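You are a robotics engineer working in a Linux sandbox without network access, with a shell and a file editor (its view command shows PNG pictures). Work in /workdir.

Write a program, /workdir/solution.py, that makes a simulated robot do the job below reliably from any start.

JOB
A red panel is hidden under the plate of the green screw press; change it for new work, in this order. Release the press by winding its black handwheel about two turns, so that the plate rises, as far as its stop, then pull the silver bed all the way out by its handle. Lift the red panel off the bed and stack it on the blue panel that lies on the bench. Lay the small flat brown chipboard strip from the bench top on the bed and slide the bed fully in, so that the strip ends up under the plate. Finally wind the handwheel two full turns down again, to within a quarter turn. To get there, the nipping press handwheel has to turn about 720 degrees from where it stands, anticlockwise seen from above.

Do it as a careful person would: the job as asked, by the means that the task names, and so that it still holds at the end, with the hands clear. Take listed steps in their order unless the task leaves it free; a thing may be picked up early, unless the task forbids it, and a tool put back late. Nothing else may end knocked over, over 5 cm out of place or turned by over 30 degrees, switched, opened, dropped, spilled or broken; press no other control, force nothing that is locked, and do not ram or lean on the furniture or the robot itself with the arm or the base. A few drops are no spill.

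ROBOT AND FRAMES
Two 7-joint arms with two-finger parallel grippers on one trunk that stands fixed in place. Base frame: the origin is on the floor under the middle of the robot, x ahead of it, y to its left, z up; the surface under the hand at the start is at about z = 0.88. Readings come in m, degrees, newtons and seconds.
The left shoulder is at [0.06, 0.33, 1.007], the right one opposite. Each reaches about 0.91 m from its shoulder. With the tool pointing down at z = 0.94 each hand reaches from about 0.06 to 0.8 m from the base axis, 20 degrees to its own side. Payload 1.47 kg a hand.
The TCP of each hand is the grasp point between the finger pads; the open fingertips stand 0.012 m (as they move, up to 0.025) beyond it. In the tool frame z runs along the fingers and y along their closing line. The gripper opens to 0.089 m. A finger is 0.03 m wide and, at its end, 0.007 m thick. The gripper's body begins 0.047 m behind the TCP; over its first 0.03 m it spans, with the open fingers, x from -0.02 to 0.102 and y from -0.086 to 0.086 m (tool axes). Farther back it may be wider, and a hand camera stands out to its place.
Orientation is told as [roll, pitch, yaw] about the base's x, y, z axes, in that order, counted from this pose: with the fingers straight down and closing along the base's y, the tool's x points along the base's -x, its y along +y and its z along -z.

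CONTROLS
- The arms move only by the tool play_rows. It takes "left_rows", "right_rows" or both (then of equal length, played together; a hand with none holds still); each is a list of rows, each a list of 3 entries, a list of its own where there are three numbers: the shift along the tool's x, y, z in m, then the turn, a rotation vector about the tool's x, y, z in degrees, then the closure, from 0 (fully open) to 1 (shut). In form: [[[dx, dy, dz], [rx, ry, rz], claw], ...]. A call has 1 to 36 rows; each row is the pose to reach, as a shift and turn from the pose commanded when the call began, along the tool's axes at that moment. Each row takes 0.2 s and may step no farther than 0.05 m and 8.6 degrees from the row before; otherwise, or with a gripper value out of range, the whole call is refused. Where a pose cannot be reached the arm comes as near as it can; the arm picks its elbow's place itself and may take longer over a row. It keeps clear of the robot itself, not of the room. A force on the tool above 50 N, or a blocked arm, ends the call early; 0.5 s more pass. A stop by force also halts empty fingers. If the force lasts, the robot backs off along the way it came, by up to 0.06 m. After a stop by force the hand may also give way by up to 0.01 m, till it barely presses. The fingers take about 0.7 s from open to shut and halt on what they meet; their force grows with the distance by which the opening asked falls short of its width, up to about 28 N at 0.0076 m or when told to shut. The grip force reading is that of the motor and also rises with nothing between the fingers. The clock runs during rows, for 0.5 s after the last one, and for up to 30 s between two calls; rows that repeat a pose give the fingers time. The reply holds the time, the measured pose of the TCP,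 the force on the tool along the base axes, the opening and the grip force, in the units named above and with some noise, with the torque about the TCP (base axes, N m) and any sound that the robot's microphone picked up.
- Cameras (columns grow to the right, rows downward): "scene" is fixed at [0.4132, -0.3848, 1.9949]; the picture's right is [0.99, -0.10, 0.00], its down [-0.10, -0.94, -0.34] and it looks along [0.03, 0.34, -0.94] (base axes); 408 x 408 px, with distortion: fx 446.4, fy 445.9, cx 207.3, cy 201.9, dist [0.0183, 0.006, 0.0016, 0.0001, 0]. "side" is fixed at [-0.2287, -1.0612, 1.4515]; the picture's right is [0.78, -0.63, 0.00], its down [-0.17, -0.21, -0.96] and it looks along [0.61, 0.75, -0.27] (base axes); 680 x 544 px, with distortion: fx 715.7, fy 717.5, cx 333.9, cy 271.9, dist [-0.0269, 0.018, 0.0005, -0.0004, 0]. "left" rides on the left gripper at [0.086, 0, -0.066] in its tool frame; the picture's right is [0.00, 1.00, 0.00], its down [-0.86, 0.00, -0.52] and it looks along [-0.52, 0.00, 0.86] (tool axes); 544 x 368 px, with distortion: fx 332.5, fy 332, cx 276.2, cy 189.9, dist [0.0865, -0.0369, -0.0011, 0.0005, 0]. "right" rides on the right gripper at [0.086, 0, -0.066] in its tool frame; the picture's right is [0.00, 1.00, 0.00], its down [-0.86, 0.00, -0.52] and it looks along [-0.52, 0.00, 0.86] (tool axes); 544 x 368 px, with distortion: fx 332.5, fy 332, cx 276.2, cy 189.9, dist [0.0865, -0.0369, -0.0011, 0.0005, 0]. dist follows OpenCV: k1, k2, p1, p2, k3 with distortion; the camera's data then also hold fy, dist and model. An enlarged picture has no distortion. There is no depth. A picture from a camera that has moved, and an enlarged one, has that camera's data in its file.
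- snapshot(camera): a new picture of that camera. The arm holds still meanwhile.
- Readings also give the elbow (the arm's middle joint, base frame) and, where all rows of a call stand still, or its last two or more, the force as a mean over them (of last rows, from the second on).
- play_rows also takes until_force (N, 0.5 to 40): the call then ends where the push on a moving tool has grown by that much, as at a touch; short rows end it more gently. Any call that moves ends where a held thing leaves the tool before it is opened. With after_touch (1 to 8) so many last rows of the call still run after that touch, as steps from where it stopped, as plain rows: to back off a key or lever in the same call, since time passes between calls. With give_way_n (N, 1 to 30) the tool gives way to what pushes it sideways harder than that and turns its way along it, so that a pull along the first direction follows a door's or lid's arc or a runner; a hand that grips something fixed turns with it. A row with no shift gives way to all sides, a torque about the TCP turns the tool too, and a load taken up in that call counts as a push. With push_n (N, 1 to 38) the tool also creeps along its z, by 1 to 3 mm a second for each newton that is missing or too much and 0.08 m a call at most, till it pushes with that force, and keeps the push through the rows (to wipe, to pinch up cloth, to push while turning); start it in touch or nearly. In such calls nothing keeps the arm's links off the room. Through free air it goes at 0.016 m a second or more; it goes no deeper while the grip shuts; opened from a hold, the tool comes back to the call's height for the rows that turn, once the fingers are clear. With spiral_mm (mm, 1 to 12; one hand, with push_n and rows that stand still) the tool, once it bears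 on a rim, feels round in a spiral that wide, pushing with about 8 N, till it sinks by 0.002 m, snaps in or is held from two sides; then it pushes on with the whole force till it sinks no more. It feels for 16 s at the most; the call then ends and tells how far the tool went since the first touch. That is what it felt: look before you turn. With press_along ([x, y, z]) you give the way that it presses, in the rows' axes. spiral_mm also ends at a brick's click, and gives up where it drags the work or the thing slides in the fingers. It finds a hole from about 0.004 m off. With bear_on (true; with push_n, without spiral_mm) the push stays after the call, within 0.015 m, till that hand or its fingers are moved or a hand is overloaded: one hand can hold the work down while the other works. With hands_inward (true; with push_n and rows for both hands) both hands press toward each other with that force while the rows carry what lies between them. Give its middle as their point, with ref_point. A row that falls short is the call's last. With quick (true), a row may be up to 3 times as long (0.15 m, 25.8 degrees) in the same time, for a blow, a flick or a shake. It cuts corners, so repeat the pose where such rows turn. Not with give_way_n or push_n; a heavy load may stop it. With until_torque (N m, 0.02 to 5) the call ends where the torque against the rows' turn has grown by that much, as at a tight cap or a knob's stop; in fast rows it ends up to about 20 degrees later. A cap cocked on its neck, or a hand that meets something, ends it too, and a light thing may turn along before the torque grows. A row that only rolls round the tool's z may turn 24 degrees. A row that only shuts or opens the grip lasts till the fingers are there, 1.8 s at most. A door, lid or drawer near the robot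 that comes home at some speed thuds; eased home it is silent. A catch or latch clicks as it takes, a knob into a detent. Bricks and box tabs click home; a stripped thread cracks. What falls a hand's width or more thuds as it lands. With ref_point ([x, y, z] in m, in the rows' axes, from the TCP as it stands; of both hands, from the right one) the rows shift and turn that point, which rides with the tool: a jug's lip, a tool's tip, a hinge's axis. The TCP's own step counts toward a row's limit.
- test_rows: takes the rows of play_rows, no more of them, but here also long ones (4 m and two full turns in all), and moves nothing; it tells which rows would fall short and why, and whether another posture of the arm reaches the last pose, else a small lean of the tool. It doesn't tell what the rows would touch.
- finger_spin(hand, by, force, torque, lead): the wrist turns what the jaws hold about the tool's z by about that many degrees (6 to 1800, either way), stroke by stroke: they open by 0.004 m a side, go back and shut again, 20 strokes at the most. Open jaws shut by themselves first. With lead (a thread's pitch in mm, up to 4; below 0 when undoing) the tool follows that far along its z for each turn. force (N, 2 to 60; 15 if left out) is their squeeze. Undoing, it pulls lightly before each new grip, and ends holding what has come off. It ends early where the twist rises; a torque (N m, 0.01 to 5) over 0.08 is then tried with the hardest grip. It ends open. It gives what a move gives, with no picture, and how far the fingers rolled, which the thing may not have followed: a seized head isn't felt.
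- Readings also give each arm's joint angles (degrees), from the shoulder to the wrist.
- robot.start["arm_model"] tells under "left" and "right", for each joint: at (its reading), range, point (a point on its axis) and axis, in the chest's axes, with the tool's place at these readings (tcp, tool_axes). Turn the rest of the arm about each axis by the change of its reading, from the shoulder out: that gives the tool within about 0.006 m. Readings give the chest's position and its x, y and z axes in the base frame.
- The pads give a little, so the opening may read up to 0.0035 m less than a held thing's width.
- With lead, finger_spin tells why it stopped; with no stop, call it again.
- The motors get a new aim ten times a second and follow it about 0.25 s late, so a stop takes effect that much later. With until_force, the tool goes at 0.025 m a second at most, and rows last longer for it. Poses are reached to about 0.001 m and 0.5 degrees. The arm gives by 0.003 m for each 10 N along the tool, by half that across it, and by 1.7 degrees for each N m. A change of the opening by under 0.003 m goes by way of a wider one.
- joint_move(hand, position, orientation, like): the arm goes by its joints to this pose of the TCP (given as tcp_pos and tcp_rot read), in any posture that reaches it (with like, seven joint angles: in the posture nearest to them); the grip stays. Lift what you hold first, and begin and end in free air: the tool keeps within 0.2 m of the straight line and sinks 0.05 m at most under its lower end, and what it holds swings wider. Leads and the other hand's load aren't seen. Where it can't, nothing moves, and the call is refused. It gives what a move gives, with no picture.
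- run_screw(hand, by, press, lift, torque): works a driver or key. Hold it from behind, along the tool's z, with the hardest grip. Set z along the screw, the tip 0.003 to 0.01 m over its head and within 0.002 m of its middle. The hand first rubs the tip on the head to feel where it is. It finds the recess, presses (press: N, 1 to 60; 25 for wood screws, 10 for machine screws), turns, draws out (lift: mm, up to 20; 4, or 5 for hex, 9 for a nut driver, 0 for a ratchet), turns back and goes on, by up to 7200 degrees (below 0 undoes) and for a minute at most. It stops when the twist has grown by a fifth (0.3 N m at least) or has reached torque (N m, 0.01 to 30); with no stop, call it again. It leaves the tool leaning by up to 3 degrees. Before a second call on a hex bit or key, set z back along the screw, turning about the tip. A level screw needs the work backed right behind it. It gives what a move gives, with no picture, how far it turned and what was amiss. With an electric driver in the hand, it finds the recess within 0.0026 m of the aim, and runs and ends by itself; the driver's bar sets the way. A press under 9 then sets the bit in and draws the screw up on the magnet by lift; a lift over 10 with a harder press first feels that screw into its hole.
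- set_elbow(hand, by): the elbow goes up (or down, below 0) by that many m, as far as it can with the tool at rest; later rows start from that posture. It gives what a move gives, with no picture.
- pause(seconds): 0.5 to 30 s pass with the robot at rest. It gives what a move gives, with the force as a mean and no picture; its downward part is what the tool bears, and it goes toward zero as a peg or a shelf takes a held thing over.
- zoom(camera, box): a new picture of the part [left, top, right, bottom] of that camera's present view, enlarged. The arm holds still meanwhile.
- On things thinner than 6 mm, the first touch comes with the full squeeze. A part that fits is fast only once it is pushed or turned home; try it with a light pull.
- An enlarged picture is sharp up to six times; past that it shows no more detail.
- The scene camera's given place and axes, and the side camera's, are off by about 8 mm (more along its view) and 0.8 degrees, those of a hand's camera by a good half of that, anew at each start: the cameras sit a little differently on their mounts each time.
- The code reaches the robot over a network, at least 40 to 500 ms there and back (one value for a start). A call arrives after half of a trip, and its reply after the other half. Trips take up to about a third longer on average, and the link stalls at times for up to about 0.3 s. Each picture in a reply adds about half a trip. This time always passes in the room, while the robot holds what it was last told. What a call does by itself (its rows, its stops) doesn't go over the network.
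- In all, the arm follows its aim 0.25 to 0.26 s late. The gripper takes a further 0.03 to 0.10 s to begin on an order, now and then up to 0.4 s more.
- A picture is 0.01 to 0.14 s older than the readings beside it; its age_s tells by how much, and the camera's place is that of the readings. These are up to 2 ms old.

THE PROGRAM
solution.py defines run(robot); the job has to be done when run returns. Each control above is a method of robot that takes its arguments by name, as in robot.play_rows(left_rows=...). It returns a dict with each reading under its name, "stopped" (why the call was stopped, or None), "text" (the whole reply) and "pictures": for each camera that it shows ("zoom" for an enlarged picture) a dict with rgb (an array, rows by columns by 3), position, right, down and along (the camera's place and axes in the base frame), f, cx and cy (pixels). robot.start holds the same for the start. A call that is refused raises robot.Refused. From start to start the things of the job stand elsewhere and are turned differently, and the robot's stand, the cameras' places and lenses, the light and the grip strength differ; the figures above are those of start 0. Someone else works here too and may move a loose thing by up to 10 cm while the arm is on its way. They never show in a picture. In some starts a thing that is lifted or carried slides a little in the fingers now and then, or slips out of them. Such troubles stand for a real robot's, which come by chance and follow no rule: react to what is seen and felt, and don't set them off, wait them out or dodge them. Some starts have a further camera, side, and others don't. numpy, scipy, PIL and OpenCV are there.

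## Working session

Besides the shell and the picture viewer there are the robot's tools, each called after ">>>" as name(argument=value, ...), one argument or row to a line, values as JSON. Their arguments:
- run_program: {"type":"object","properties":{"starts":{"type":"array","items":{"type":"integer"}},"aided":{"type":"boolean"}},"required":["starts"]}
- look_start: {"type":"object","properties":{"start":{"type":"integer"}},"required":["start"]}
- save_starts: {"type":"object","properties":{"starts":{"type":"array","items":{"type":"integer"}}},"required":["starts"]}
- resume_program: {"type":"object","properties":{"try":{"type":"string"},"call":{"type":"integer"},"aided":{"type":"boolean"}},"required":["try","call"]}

Start 0 reads:
time: 0.0
left_tcp_pos: [0.3022, 0.1062, 1.3019]
left_tcp_rot: [0.0, 0.0, 0.0]
left_wrist_force: [0.0, -0.3, 0.2]
left_wrist_torque: [-0.01, -0.02, 0.0]
left_gripper_width: 0.0887
left_grasp_force: 0.1
left_joint angles: [36.7, -10.0, 4.6, 68.6, 0.9, 121.3, -138.2]
left_elbow: [0.0596, 0.3258, 1.3066]
right_tcp_pos: [0.2936, -0.1281, 1.3019]
right_tcp_rot: [0.0, 0.0, 0.0]
right_wrist_force: [-0.6, 0.4, -0.7]
right_wrist_torque: [0.01, 0.02, -0.03]
right_gripper_width: 0.0888
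right_grasp_force: 0.0
right_joint angles: [43.6, -13.8, -1.9, 72.4, -0.5, 121.4, -138.6]
right_elbow: [0.0468, -0.3459, 1.3059]
chest position: [0.0, 0.0, 1.0068]
chest axes: [[1.0, -0.0002, 0.0], [0.0002, 1.0, 0.0], [0.0, 0.0, 1.0]]
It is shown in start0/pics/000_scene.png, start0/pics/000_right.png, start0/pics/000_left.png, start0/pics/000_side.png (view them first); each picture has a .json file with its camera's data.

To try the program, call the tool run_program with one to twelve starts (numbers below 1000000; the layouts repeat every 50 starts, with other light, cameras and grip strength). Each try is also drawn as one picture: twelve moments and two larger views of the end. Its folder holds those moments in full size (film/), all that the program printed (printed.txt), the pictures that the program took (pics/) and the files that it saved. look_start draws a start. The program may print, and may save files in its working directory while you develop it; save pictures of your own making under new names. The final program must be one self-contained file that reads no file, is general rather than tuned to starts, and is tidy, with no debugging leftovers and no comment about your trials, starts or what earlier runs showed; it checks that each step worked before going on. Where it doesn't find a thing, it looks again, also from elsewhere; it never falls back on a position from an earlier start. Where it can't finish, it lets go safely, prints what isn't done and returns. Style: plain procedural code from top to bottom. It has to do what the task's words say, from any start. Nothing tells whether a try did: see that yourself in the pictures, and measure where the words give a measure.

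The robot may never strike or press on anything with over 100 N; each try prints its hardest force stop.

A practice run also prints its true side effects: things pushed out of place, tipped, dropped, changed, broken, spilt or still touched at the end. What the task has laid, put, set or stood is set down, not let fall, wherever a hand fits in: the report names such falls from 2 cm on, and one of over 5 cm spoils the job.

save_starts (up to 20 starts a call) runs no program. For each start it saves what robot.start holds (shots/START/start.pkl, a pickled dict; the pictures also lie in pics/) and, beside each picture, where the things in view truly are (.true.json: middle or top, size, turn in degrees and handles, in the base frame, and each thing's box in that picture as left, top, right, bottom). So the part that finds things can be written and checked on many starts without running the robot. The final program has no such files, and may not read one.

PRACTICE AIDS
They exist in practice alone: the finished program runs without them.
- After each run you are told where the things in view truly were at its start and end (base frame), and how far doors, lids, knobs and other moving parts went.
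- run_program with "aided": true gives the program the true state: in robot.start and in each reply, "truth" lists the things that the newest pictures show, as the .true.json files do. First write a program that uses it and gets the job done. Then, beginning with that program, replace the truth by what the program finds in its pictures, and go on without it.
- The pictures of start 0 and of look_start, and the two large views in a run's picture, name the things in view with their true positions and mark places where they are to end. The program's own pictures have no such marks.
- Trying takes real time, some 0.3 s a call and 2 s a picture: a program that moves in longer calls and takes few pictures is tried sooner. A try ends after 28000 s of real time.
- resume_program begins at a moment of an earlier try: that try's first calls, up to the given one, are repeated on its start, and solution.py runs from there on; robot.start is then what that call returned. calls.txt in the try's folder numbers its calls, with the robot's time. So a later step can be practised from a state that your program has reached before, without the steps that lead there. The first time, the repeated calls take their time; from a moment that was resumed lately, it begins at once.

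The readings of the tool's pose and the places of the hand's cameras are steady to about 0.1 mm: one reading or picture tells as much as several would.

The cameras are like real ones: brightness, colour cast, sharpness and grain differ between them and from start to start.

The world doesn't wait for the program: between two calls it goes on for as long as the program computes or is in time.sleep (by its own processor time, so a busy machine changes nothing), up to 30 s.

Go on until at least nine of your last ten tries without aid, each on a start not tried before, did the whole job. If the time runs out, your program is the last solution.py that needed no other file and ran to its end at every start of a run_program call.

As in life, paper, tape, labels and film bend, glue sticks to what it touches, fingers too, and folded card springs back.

```bash
cd /workdir; ls -laR . | head -60; cat start0/pics/*.json; nproc; free -g; python3 -V
```

```text
.:
total 16
drwxr-xr-x  4 agent agent 4096 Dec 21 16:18 .
drwxr-xr-x 22 root  root  4096 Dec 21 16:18 ..
drwxr-xr-x  2 agent agent 4096 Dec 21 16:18 pics
drwxr-xr-x  3 agent agent 4096 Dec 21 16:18 start0

./pics:
total 8
drwxr-xr-x 2 agent agent 4096 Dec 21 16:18 .
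drwxr-xr-x 4 agent agent 4096 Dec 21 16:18 ..

./start0:
total 12
drwxr-xr-x 3 agent agent 4096 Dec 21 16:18 .
drwxr-xr-x 4 agent agent 4096 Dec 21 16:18 ..
drwxr-xr-x 2 agent agent 4096 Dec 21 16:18 pics

./start0/pics:
total 1204
drwxr-xr-x 2 agent agent   4096 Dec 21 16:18 .
drwxr-xr-x 3 agent agent   4096 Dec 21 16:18 ..
-rw-r--r-- 1 agent agent    271 Jan  1  1970 000_left.json
-rw-r--r-- 1 agent agent 242646 Jan  1  1970 000_left.png
-rw-r--r-- 1 agent agent    275 Jan  1  1970 000_right.json
-rw-r--r-- 1 agent agent 244648 Jan  1  1970 000_right.png
-rw-r--r-- 1 agent agent    275 Jan  1  1970 000_scene.json
-rw-r--r-- 1 agent agent 240632 Jan  1  1970 000_scene.png
-rw-r--r-- 1 agent agent    277 Jan  1  1970 000_side.json
-rw-r--r-- 1 agent agent 473218 Jan  1  1970 000_side.png
{"position": [0.2157, 0.1064, 1.3682], "right": [0.0007, 1.0, 0.0001], "down": [0.856, -0.0006, 0.517], "along": [0.517, -0.0003, -0.856], "f": 332.5, "cx": 276.2, "cy": 189.9, "fy": 332.0, "dist": [0.0865, -0.0369, -0.0011, 0.0005, 0], "model": "radial", "age_s": 0.033}{"position": [0.207, -0.1283, 1.3674], "right": [0.0007, 1.0, 0.0002], "down": [0.8559, -0.0007, 0.5171], "along": [0.5171, -0.0002, -0.8559], "f": 332.5, "cx": 276.2, "cy": 189.9, "fy": 332.0, "dist": [0.0865, -0.0369, -0.0011, 0.0005, 0], "model": "radial", "age_s": 0.041}{"position": [0.4132, -0.3848, 1.9949], "right": [0.9948, -0.1021, 0.0], "down": [-0.0961, -0.9364, -0.3375], "along": [0.0345, 0.3358, -0.9413], "f": 446.4, "cx": 207.3, "cy": 201.9, "fy": 445.9, "dist": [0.0183, 0.006, 0.0016, 0.0001, 0], "model": "radial", "age_s": 0.046}{"position": [-0.2287, -1.0612, 1.4515], "right": [0.7774, -0.6291, 0.0], "down": [-0.1717, -0.2121, -0.962], "along": [0.6052, 0.7479, -0.2729], "f": 715.7, "cx": 333.9, "cy": 271.9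, "fy": 717.5, "dist": [-0.0269, 0.018, 0.0005, -0.0004, 0], "model": "radial", "age_s": 0.018}2
               total        used        free      shared  buff/cache   available
Mem:               3           0           3           0           0           3
Swap:              0           0           0
Python 3.13.15
```

View /workdir/start0/pics/000_scene.png

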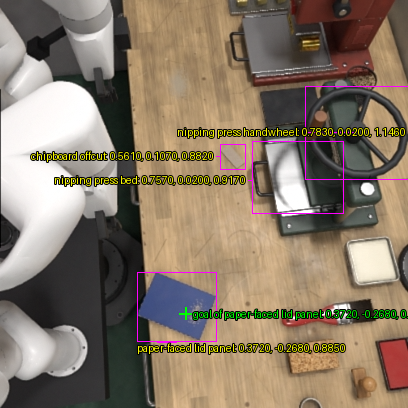

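View /workdir/start0/pics/000_side.png

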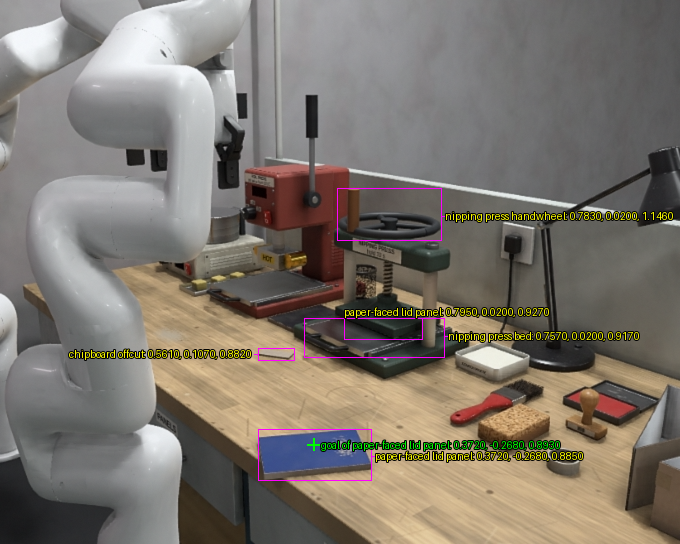

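View /workdir/start0/pics/000_left.png

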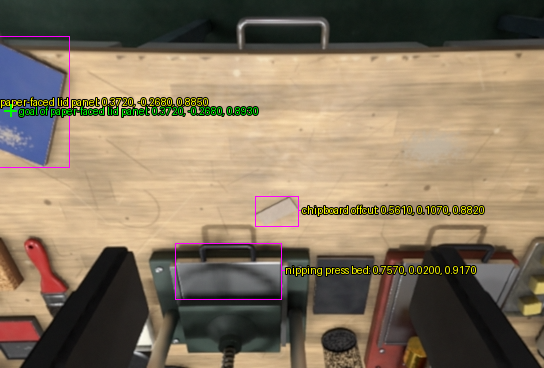

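View /workdir/start0/pics/000_right.png

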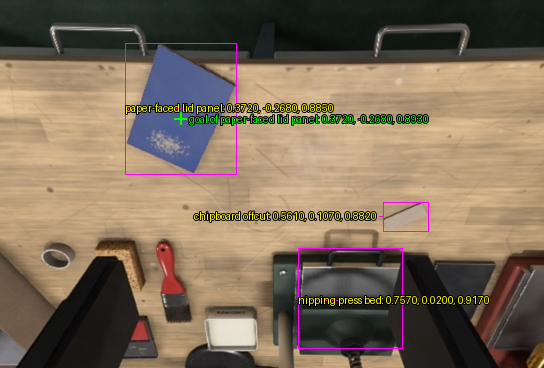

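>>> save_starts(
  starts=[0,1,2,3,4,5,6,7,8,9,10,11,12,13,14,15,16,17,18,19],
)

```text
shots/0: start.pkl, pics/000_scene.true.json, pics/000_right.true.json, pics/000_left.true.json, pics/000_side.true.json
shots/1: start.pkl, pics/000_scene.true.json, pics/000_right.true.json, pics/000_left.true.json, pics/000_side.true.json
shots/2: start.pkl, pics/000_scene.true.json, pics/000_right.true.json, pics/000_left.true.json, pics/000_side.true.json
shots/3: start.pkl, pics/000_scene.true.json, pics/000_right.true.json, pics/000_left.true.json, pics/000_side.true.json
shots/4: start.pkl, pics/000_scene.true.json, pics/000_right.true.json, pics/000_left.true.json, pics/000_side.true.json
shots/5: start.pkl, pics/000_scene.true.json, pics/000_right.true.json, pics/000_left.true.json, pics/000_side.true.json
shots/6: start.pkl, pics/000_scene.true.json, pics/000_right.true.json, pics/000_left.true.json, pics/000_side.true.json
shots/7: start.pkl, pics/000_scene.true.json, pics/000_right.true.json, pics/000_left.true.json, pics/000_side.true.json
shots/8: start.pkl, pics/000_scene.true.json, pics/000_right.true.json, pics/000_left.true.json, pics/000_side.true.json
shots/9: start.pkl, pics/000_scene.true.json, pics/000_right.true.json, pics/000_left.true.json, pics/000_side.true.json
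shots/10: start.pkl, pics/000_scene.true.json, pics/000_right.true.json, pics/000_left.true.json, pics/000_side.true.json
shots/11: start.pkl, pics/000_scene.true.json, pics/000_right.true.json, pics/000_left.true.json, pics/000_side.true.json
shots/12: start.pkl, pics/000_scene.true.json, pics/000_right.true.json, pics/000_left.true.json, pics/000_side.true.json
shots/13: start.pkl, pics/000_scene.true.json, pics/000_right.true.json, pics/000_left.true.json, pics/000_side.true.json
shots/14: start.pkl, pics/000_scene.true.json, pics/000_right.true.json, pics/000_left.true.json, pics/000_side.true.json
shots/15: start.pkl, pics/000_scene.true.json, pics/000_right.true.json, pics/000_left.true.json, pics/000_side.true.json
shots/16: start.pkl, pics/000_scene.true.json, pics/000_right.true.json, pics/000_left.true.json, pics/000_side.true.json
shots/17: start.pkl, pics/000_scene.true.json, pics/000_right.true.json, pics/000_left.true.json, pics/000_side.true.json
shots/18: start.pkl, pics/000_scene.true.json, pics/000_right.true.json, pics/000_left.true.json, pics/000_side.true.json
shots/19: start.pkl, pics/000_scene.true.json, pics/000_right.true.json, pics/000_left.true.json, pics/000_side.true.json
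```

```bash
cd /workdir; ls shots/0 shots/0/pics; cat shots/0/pics/000_side.true.json; echo; cat shots/0/pics/000_scene.true.json; echo; python3 -c "
import pickle,pprint
d=pickle.load(open('shots/0/start.pkl','rb'))
for k,v in d.items():
    if k=='pictures':
        for c,p in v.items(): print(c,{a:(b.shape if a=='rgb' else b) for a,b in p.items()})
    else: print(k, ':', v)
"; pip list 2>/dev/null
```

```text
shots/0:
pics
start.pkl

shots/0/pics:
000_left.json
000_left.png
000_left.true.json
000_right.json
000_right.png
000_right.true.json
000_scene.json
000_scene.png
000_scene.true.json
000_side.json
000_side.png
000_side.true.json
{"time_s": 0.0, "things": [{"name": "nipping press handwheel", "centre": [0.783, 0.02, 1.146], "handles": [[0.695, 0.019, 1.192]], "moves": "turns", "axis": [0.0, 0.0, -1.0], "pivot": [0.795, 0.02, 1.142], "now": 719.6, "shut_open": [0.0, 1080.0], "box": [337, 188, 441, 240]}, {"name": "nipping press bed", "centre": [0.757, 0.02, 0.917], "handles": [[0.605, 0.02, 0.922]], "moves": "slides", "axis": [-1.0, 0.0, 0.0], "now": 0.0, "shut_open": [0.0, 0.15], "box": [304, 318, 444, 357]}, {"name": "paper-faced lid panel", "centre": [0.795, 0.02, 0.927], "size": [0.16, 0.11, 0.01], "yaw": -90.0, "tilt": 0, "foot_top_z": [0.922, 0.932], "box": [344, 318, 422, 339]}, {"name": "paper-faced lid panel", "centre": [0.372, -0.268, 0.885], "size": [0.16, 0.11, 0.01], "yaw": -29.0, "tilt": 0, "foot_top_z": [0.88, 0.89], "box": [258, 429, 371, 480]}, {"name": "chipboard offcut", "centre": [0.561, 0.107, 0.882], "size": [0.03, 0.07, 0.004], "yaw": 32.0, "tilt": 0, "foot_top_z": [0.88, 0.884], "box": [258, 348, 294, 360]}]}
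{"time_s": 0.0, "things": [{"name": "nipping press handwheel", "centre": [0.783, 0.02, 1.146], "handles": [[0.695, 0.019, 1.192]], "moves": "turns", "axis": [0.0, 0.0, -1.0], "pivot": [0.795, 0.02, 1.142], "now": 719.6, "shut_open": [0.0, 1080.0], "box": [305, 86, 409, 179]}, {"name": "nipping press bed", "centre": [0.757, 0.02, 0.917], "handles": [[0.605, 0.02, 0.922]], "moves": "slides", "axis": [-1.0, 0.0, 0.0], "now": 0.0, "shut_open": [0.0, 0.15], "box": [252, 141, 343, 213]}, {"name": "paper-faced lid panel", "centre": [0.795, 0.02, 0.927], "size": [0.16, 0.11, 0.01], "yaw": -90.0, "tilt": 0, "foot_top_z": [0.922, 0.932]}, {"name": "paper-faced lid panel", "centre": [0.372, -0.268, 0.885], "size": [0.16, 0.11, 0.01], "yaw": -29.0, "tilt": 0, "foot_top_z": [0.88, 0.89], "box": [137, 272, 216, 341]}, {"name": "chipboard offcut", "centre": [0.561, 0.107, 0.882], "size": [0.03, 0.07, 0.004], "yaw": 32.0, "tilt": 0, "foot_top_z": [0.88, 0.884], "box": [220, 144, 245, 169]}]}
stopped : None
text : time: 0.0
left_tcp_pos: [0.3022, 0.1062, 1.3019]
left_tcp_rot: [0.0, 0.0, 0.0]
left_wrist_force: [0.0, -0.3, 0.2]
left_wrist_torque: [-0.01, -0.02, 0.0]
left_gripper_width: 0.0887
left_grasp_force: 0.1
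left_joint angles: [36.7, -10.0, 4.6, 68.6, 0.9, 121.3, -138.2]
left_elbow: [0.0596, 0.3258, 1.3066]
right_tcp_pos: [0.2936, -0.1281, 1.3019]
right_tcp_rot: [0.0, 0.0, 0.0]
right_wrist_force: [-0.6, 0.4, -0.7]
right_wrist_torque: [0.01, 0.02, -0.03]
right_gripper_width: 0.0888
right_grasp_force: 0.0
right_joint angles: [43.6, -13.8, -1.9, 72.4, -0.5, 121.4, -138.6]
right_elbow: [0.0468, -0.3459, 1.3059]
chest position: [0.0, 0.0, 1.0068]
chest axes: [[1.0, -0.0002, 0.0], [0.0002, 1.0, 0.0], [0.0, 0.0, 1.0]]
time : 0.0
left_tcp_pos : [0.3022, 0.1062, 1.3019]
left_tcp_rot : [0.0, 0.0, 0.0]
left_wrist_force : [0.0, -0.3, 0.2]
left_wrist_torque : [-0.01, -0.02, 0.0]
left_gripper_width : 0.0887
left_grasp_force : 0.1
left_joint angles : [36.7, -10.0, 4.6, 68.6, 0.9, 121.3, -138.2]
left_elbow : [0.0596, 0.3258, 1.3066]
right_tcp_pos : [0.2936, -0.1281, 1.3019]
right_tcp_rot : [0.0, 0.0, 0.0]
right_wrist_force : [-0.6, 0.4, -0.7]
right_wrist_torque : [0.01, 0.02, -0.03]
right_gripper_width : 0.0888
right_grasp_force : 0.0
right_joint angles : [43.6, -13.8, -1.9, 72.4, -0.5, 121.4, -138.6]
right_elbow : [0.0468, -0.3459, 1.3059]
chest position : [0.0, 0.0, 1.0068]
chest axes : [[1.0, -0.0002, 0.0], [0.0002, 1.0, 0.0], [0.0, 0.0, 1.0]]
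scene {'position': array([ 0.4132, -0.3848,  1.9949]), 'right': array([ 0.9948, -0.1021,  0.    ]), 'down': array([-0.0961, -0.9364, -0.3375]), 'along': array([ 0.0345,  0.3358, -0.9413]), 'f': 446.4, 'cx': 207.3, 'cy': 201.9, 'fy': 445.9, 'dist': array([0.0183, 0.006 , 0.0016, 0.0001, 0.    ]), 'model': 'radial', 'age_s': 0.046, 'rgb': (408, 408, 3)}
right {'position': array([ 0.207 , -0.1283,  1.3674]), 'right': array([7.e-04, 1.e+00, 2.e-04]), 'down': array([ 8.559e-01, -7.000e-04,  5.171e-01]), 'along': array([ 5.171e-01, -2.000e-04, -8.559e-01]), 'f': 332.5, 'cx': 276.2, 'cy': 189.9, 'fy': 332.0, 'dist': array([ 0.0865, -0.0369, -0.0011,  0.0005,  0.    ]), 'model': 'radial', 'age_s': 0.041, 'rgb': (368, 544, 3)}
left {'position': array([0.2157, 0.1064, 1.3682]), 'right': array([7.e-04, 1.e+00, 1.e-04]), 'down': array([ 8.56e-01, -6.00e-04,  5.17e-01]), 'along': array([ 5.17e-01, -3.00e-04, -8.56e-01]), 'f': 332.5, 'cx': 276.2, 'cy': 189.9, 'fy': 332.0, 'dist': array([ 0.0865, -0.0369, -0.0011,  0.0005,  0.    ]), 'model': 'radial', 'age_s': 0.033, 'rgb': (368, 544, 3)}
side {'position': array([-0.2287, -1.0612,  1.4515]), 'right': array([ 0.7774, -0.6291,  0.    ]), 'down': array([-0.1717, -0.2121, -0.962 ]), 'along': array([ 0.6052,  0.7479, -0.2729]), 'f': 715.7, 'cx': 333.9, 'cy': 271.9, 'fy': 717.5, 'dist': array([-0.0269,  0.018 ,  0.0005, -0.0004,  0.    ]), 'model': 'radial', 'age_s': 0.018, 'rgb': (544, 680, 3)}
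arm_model : {'left': {'at': [36.71, -9.96, 4.65, 68.62, 0.94, 121.3, -138.24], 'range': [[-175.0, 175.0], [-116.0, 118.0], [-175.0, 175.0], [-3.0, 181.0], [-175.0, 175.0], [-95.0, 178.0], [-175.0, 175.0]], 'point': [[0.06, 0.33, 0.0], [0.06, 0.33, 0.0], [0.0194, 0.3603, 0.2886], [0.0582, 0.3261, 0.2976], [0.2455, 0.157, 0.5418], [0.2455, 0.157, 0.5418], [0.3022, 0.1064, 0.4448]], 'axis': [[0.0, 0.0, -1.0], [0.5977, 0.8017, 0.0], [0.1386, -0.1033, -0.9849], [0.6597, 0.7514, 0.014], [-0.6372, 0.5692, -0.5196], [0.6662, 0.7458, 0.0], [0.0, 0.0, 1.0]], 'slides': [False, False, False, False, False, False, False], 'tcp': [0.3022, 0.1064, 0.295], 'tool_axes': [[-1.0, 0.0002, 0.0], [0.0002, 1.0, 0.0], [0.0, 0.0, -1.0]]}, 'right': {'at': [43.55, -13.84, -1.91, 72.39, -0.54, 121.44, -138.57], 'range': [[-175.0, 175.0], [-116.0, 118.0], [-175.0, 175.0], [-3.0, 181.0], [-175.0, 175.0], [-95.0, 178.0], [-175.0, 175.0]], 'point': [[0.06, -0.33, 0.0], [0.06, -0.33, 0.0], [0.0092, -0.3783, 0.2845], [0.0473, -0.3444, 0.297], [0.2366, -0.1784, 0.5418], [0.2366, -0.1784, 0.5418], [0.2936, -0.1281, 0.4448]], 'axis': [[0.0, 0.0, 1.0], [-0.689, 0.7247, 0.0], [-0.1733, -0.1648, 0.971], [-0.6652, 0.7466, 0.008], [0.6398, 0.5645, 0.5216], [-0.6616, 0.7499, 0.0], [0.0, 0.0, -1.0]], 'slides': [False, False, False, False, False, False, False], 'tcp': [0.2936, -0.1281, 0.295], 'tool_axes': [[-1.0, 0.0002, 0.0], [0.0002, 1.0, 0.0], [0.0, 0.0, -1.0]]}}
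```

>>> save_starts(
  starts=[20,21,22,23,24,25,26,27,28,29],
)

```text
shots/20: start.pkl, pics/000_scene.true.json, pics/000_right.true.json, pics/000_left.true.json, pics/000_side.true.json
shots/21: start.pkl, pics/000_scene.true.json, pics/000_right.true.json, pics/000_left.true.json, pics/000_side.true.json
shots/22: start.pkl, pics/000_scene.true.json, pics/000_right.true.json, pics/000_left.true.json, pics/000_side.true.json
shots/23: start.pkl, pics/000_scene.true.json, pics/000_right.true.json, pics/000_left.true.json, pics/000_side.true.json
shots/24: start.pkl, pics/000_scene.true.json, pics/000_right.true.json, pics/000_left.true.json, pics/000_side.true.json
shots/25: start.pkl, pics/000_scene.true.json, pics/000_right.true.json, pics/000_left.true.json, pics/000_side.true.json
shots/26: start.pkl, pics/000_scene.true.json, pics/000_right.true.json, pics/000_left.true.json, pics/000_side.true.json
shots/27: start.pkl, pics/000_scene.true.json, pics/000_right.true.json, pics/000_left.true.json, pics/000_side.true.json
shots/28: start.pkl, pics/000_scene.true.json, pics/000_right.true.json, pics/000_left.true.json, pics/000_side.true.json
shots/29: start.pkl, pics/000_scene.true.json, pics/000_right.true.json, pics/000_left.true.json, pics/000_side.true.json
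```

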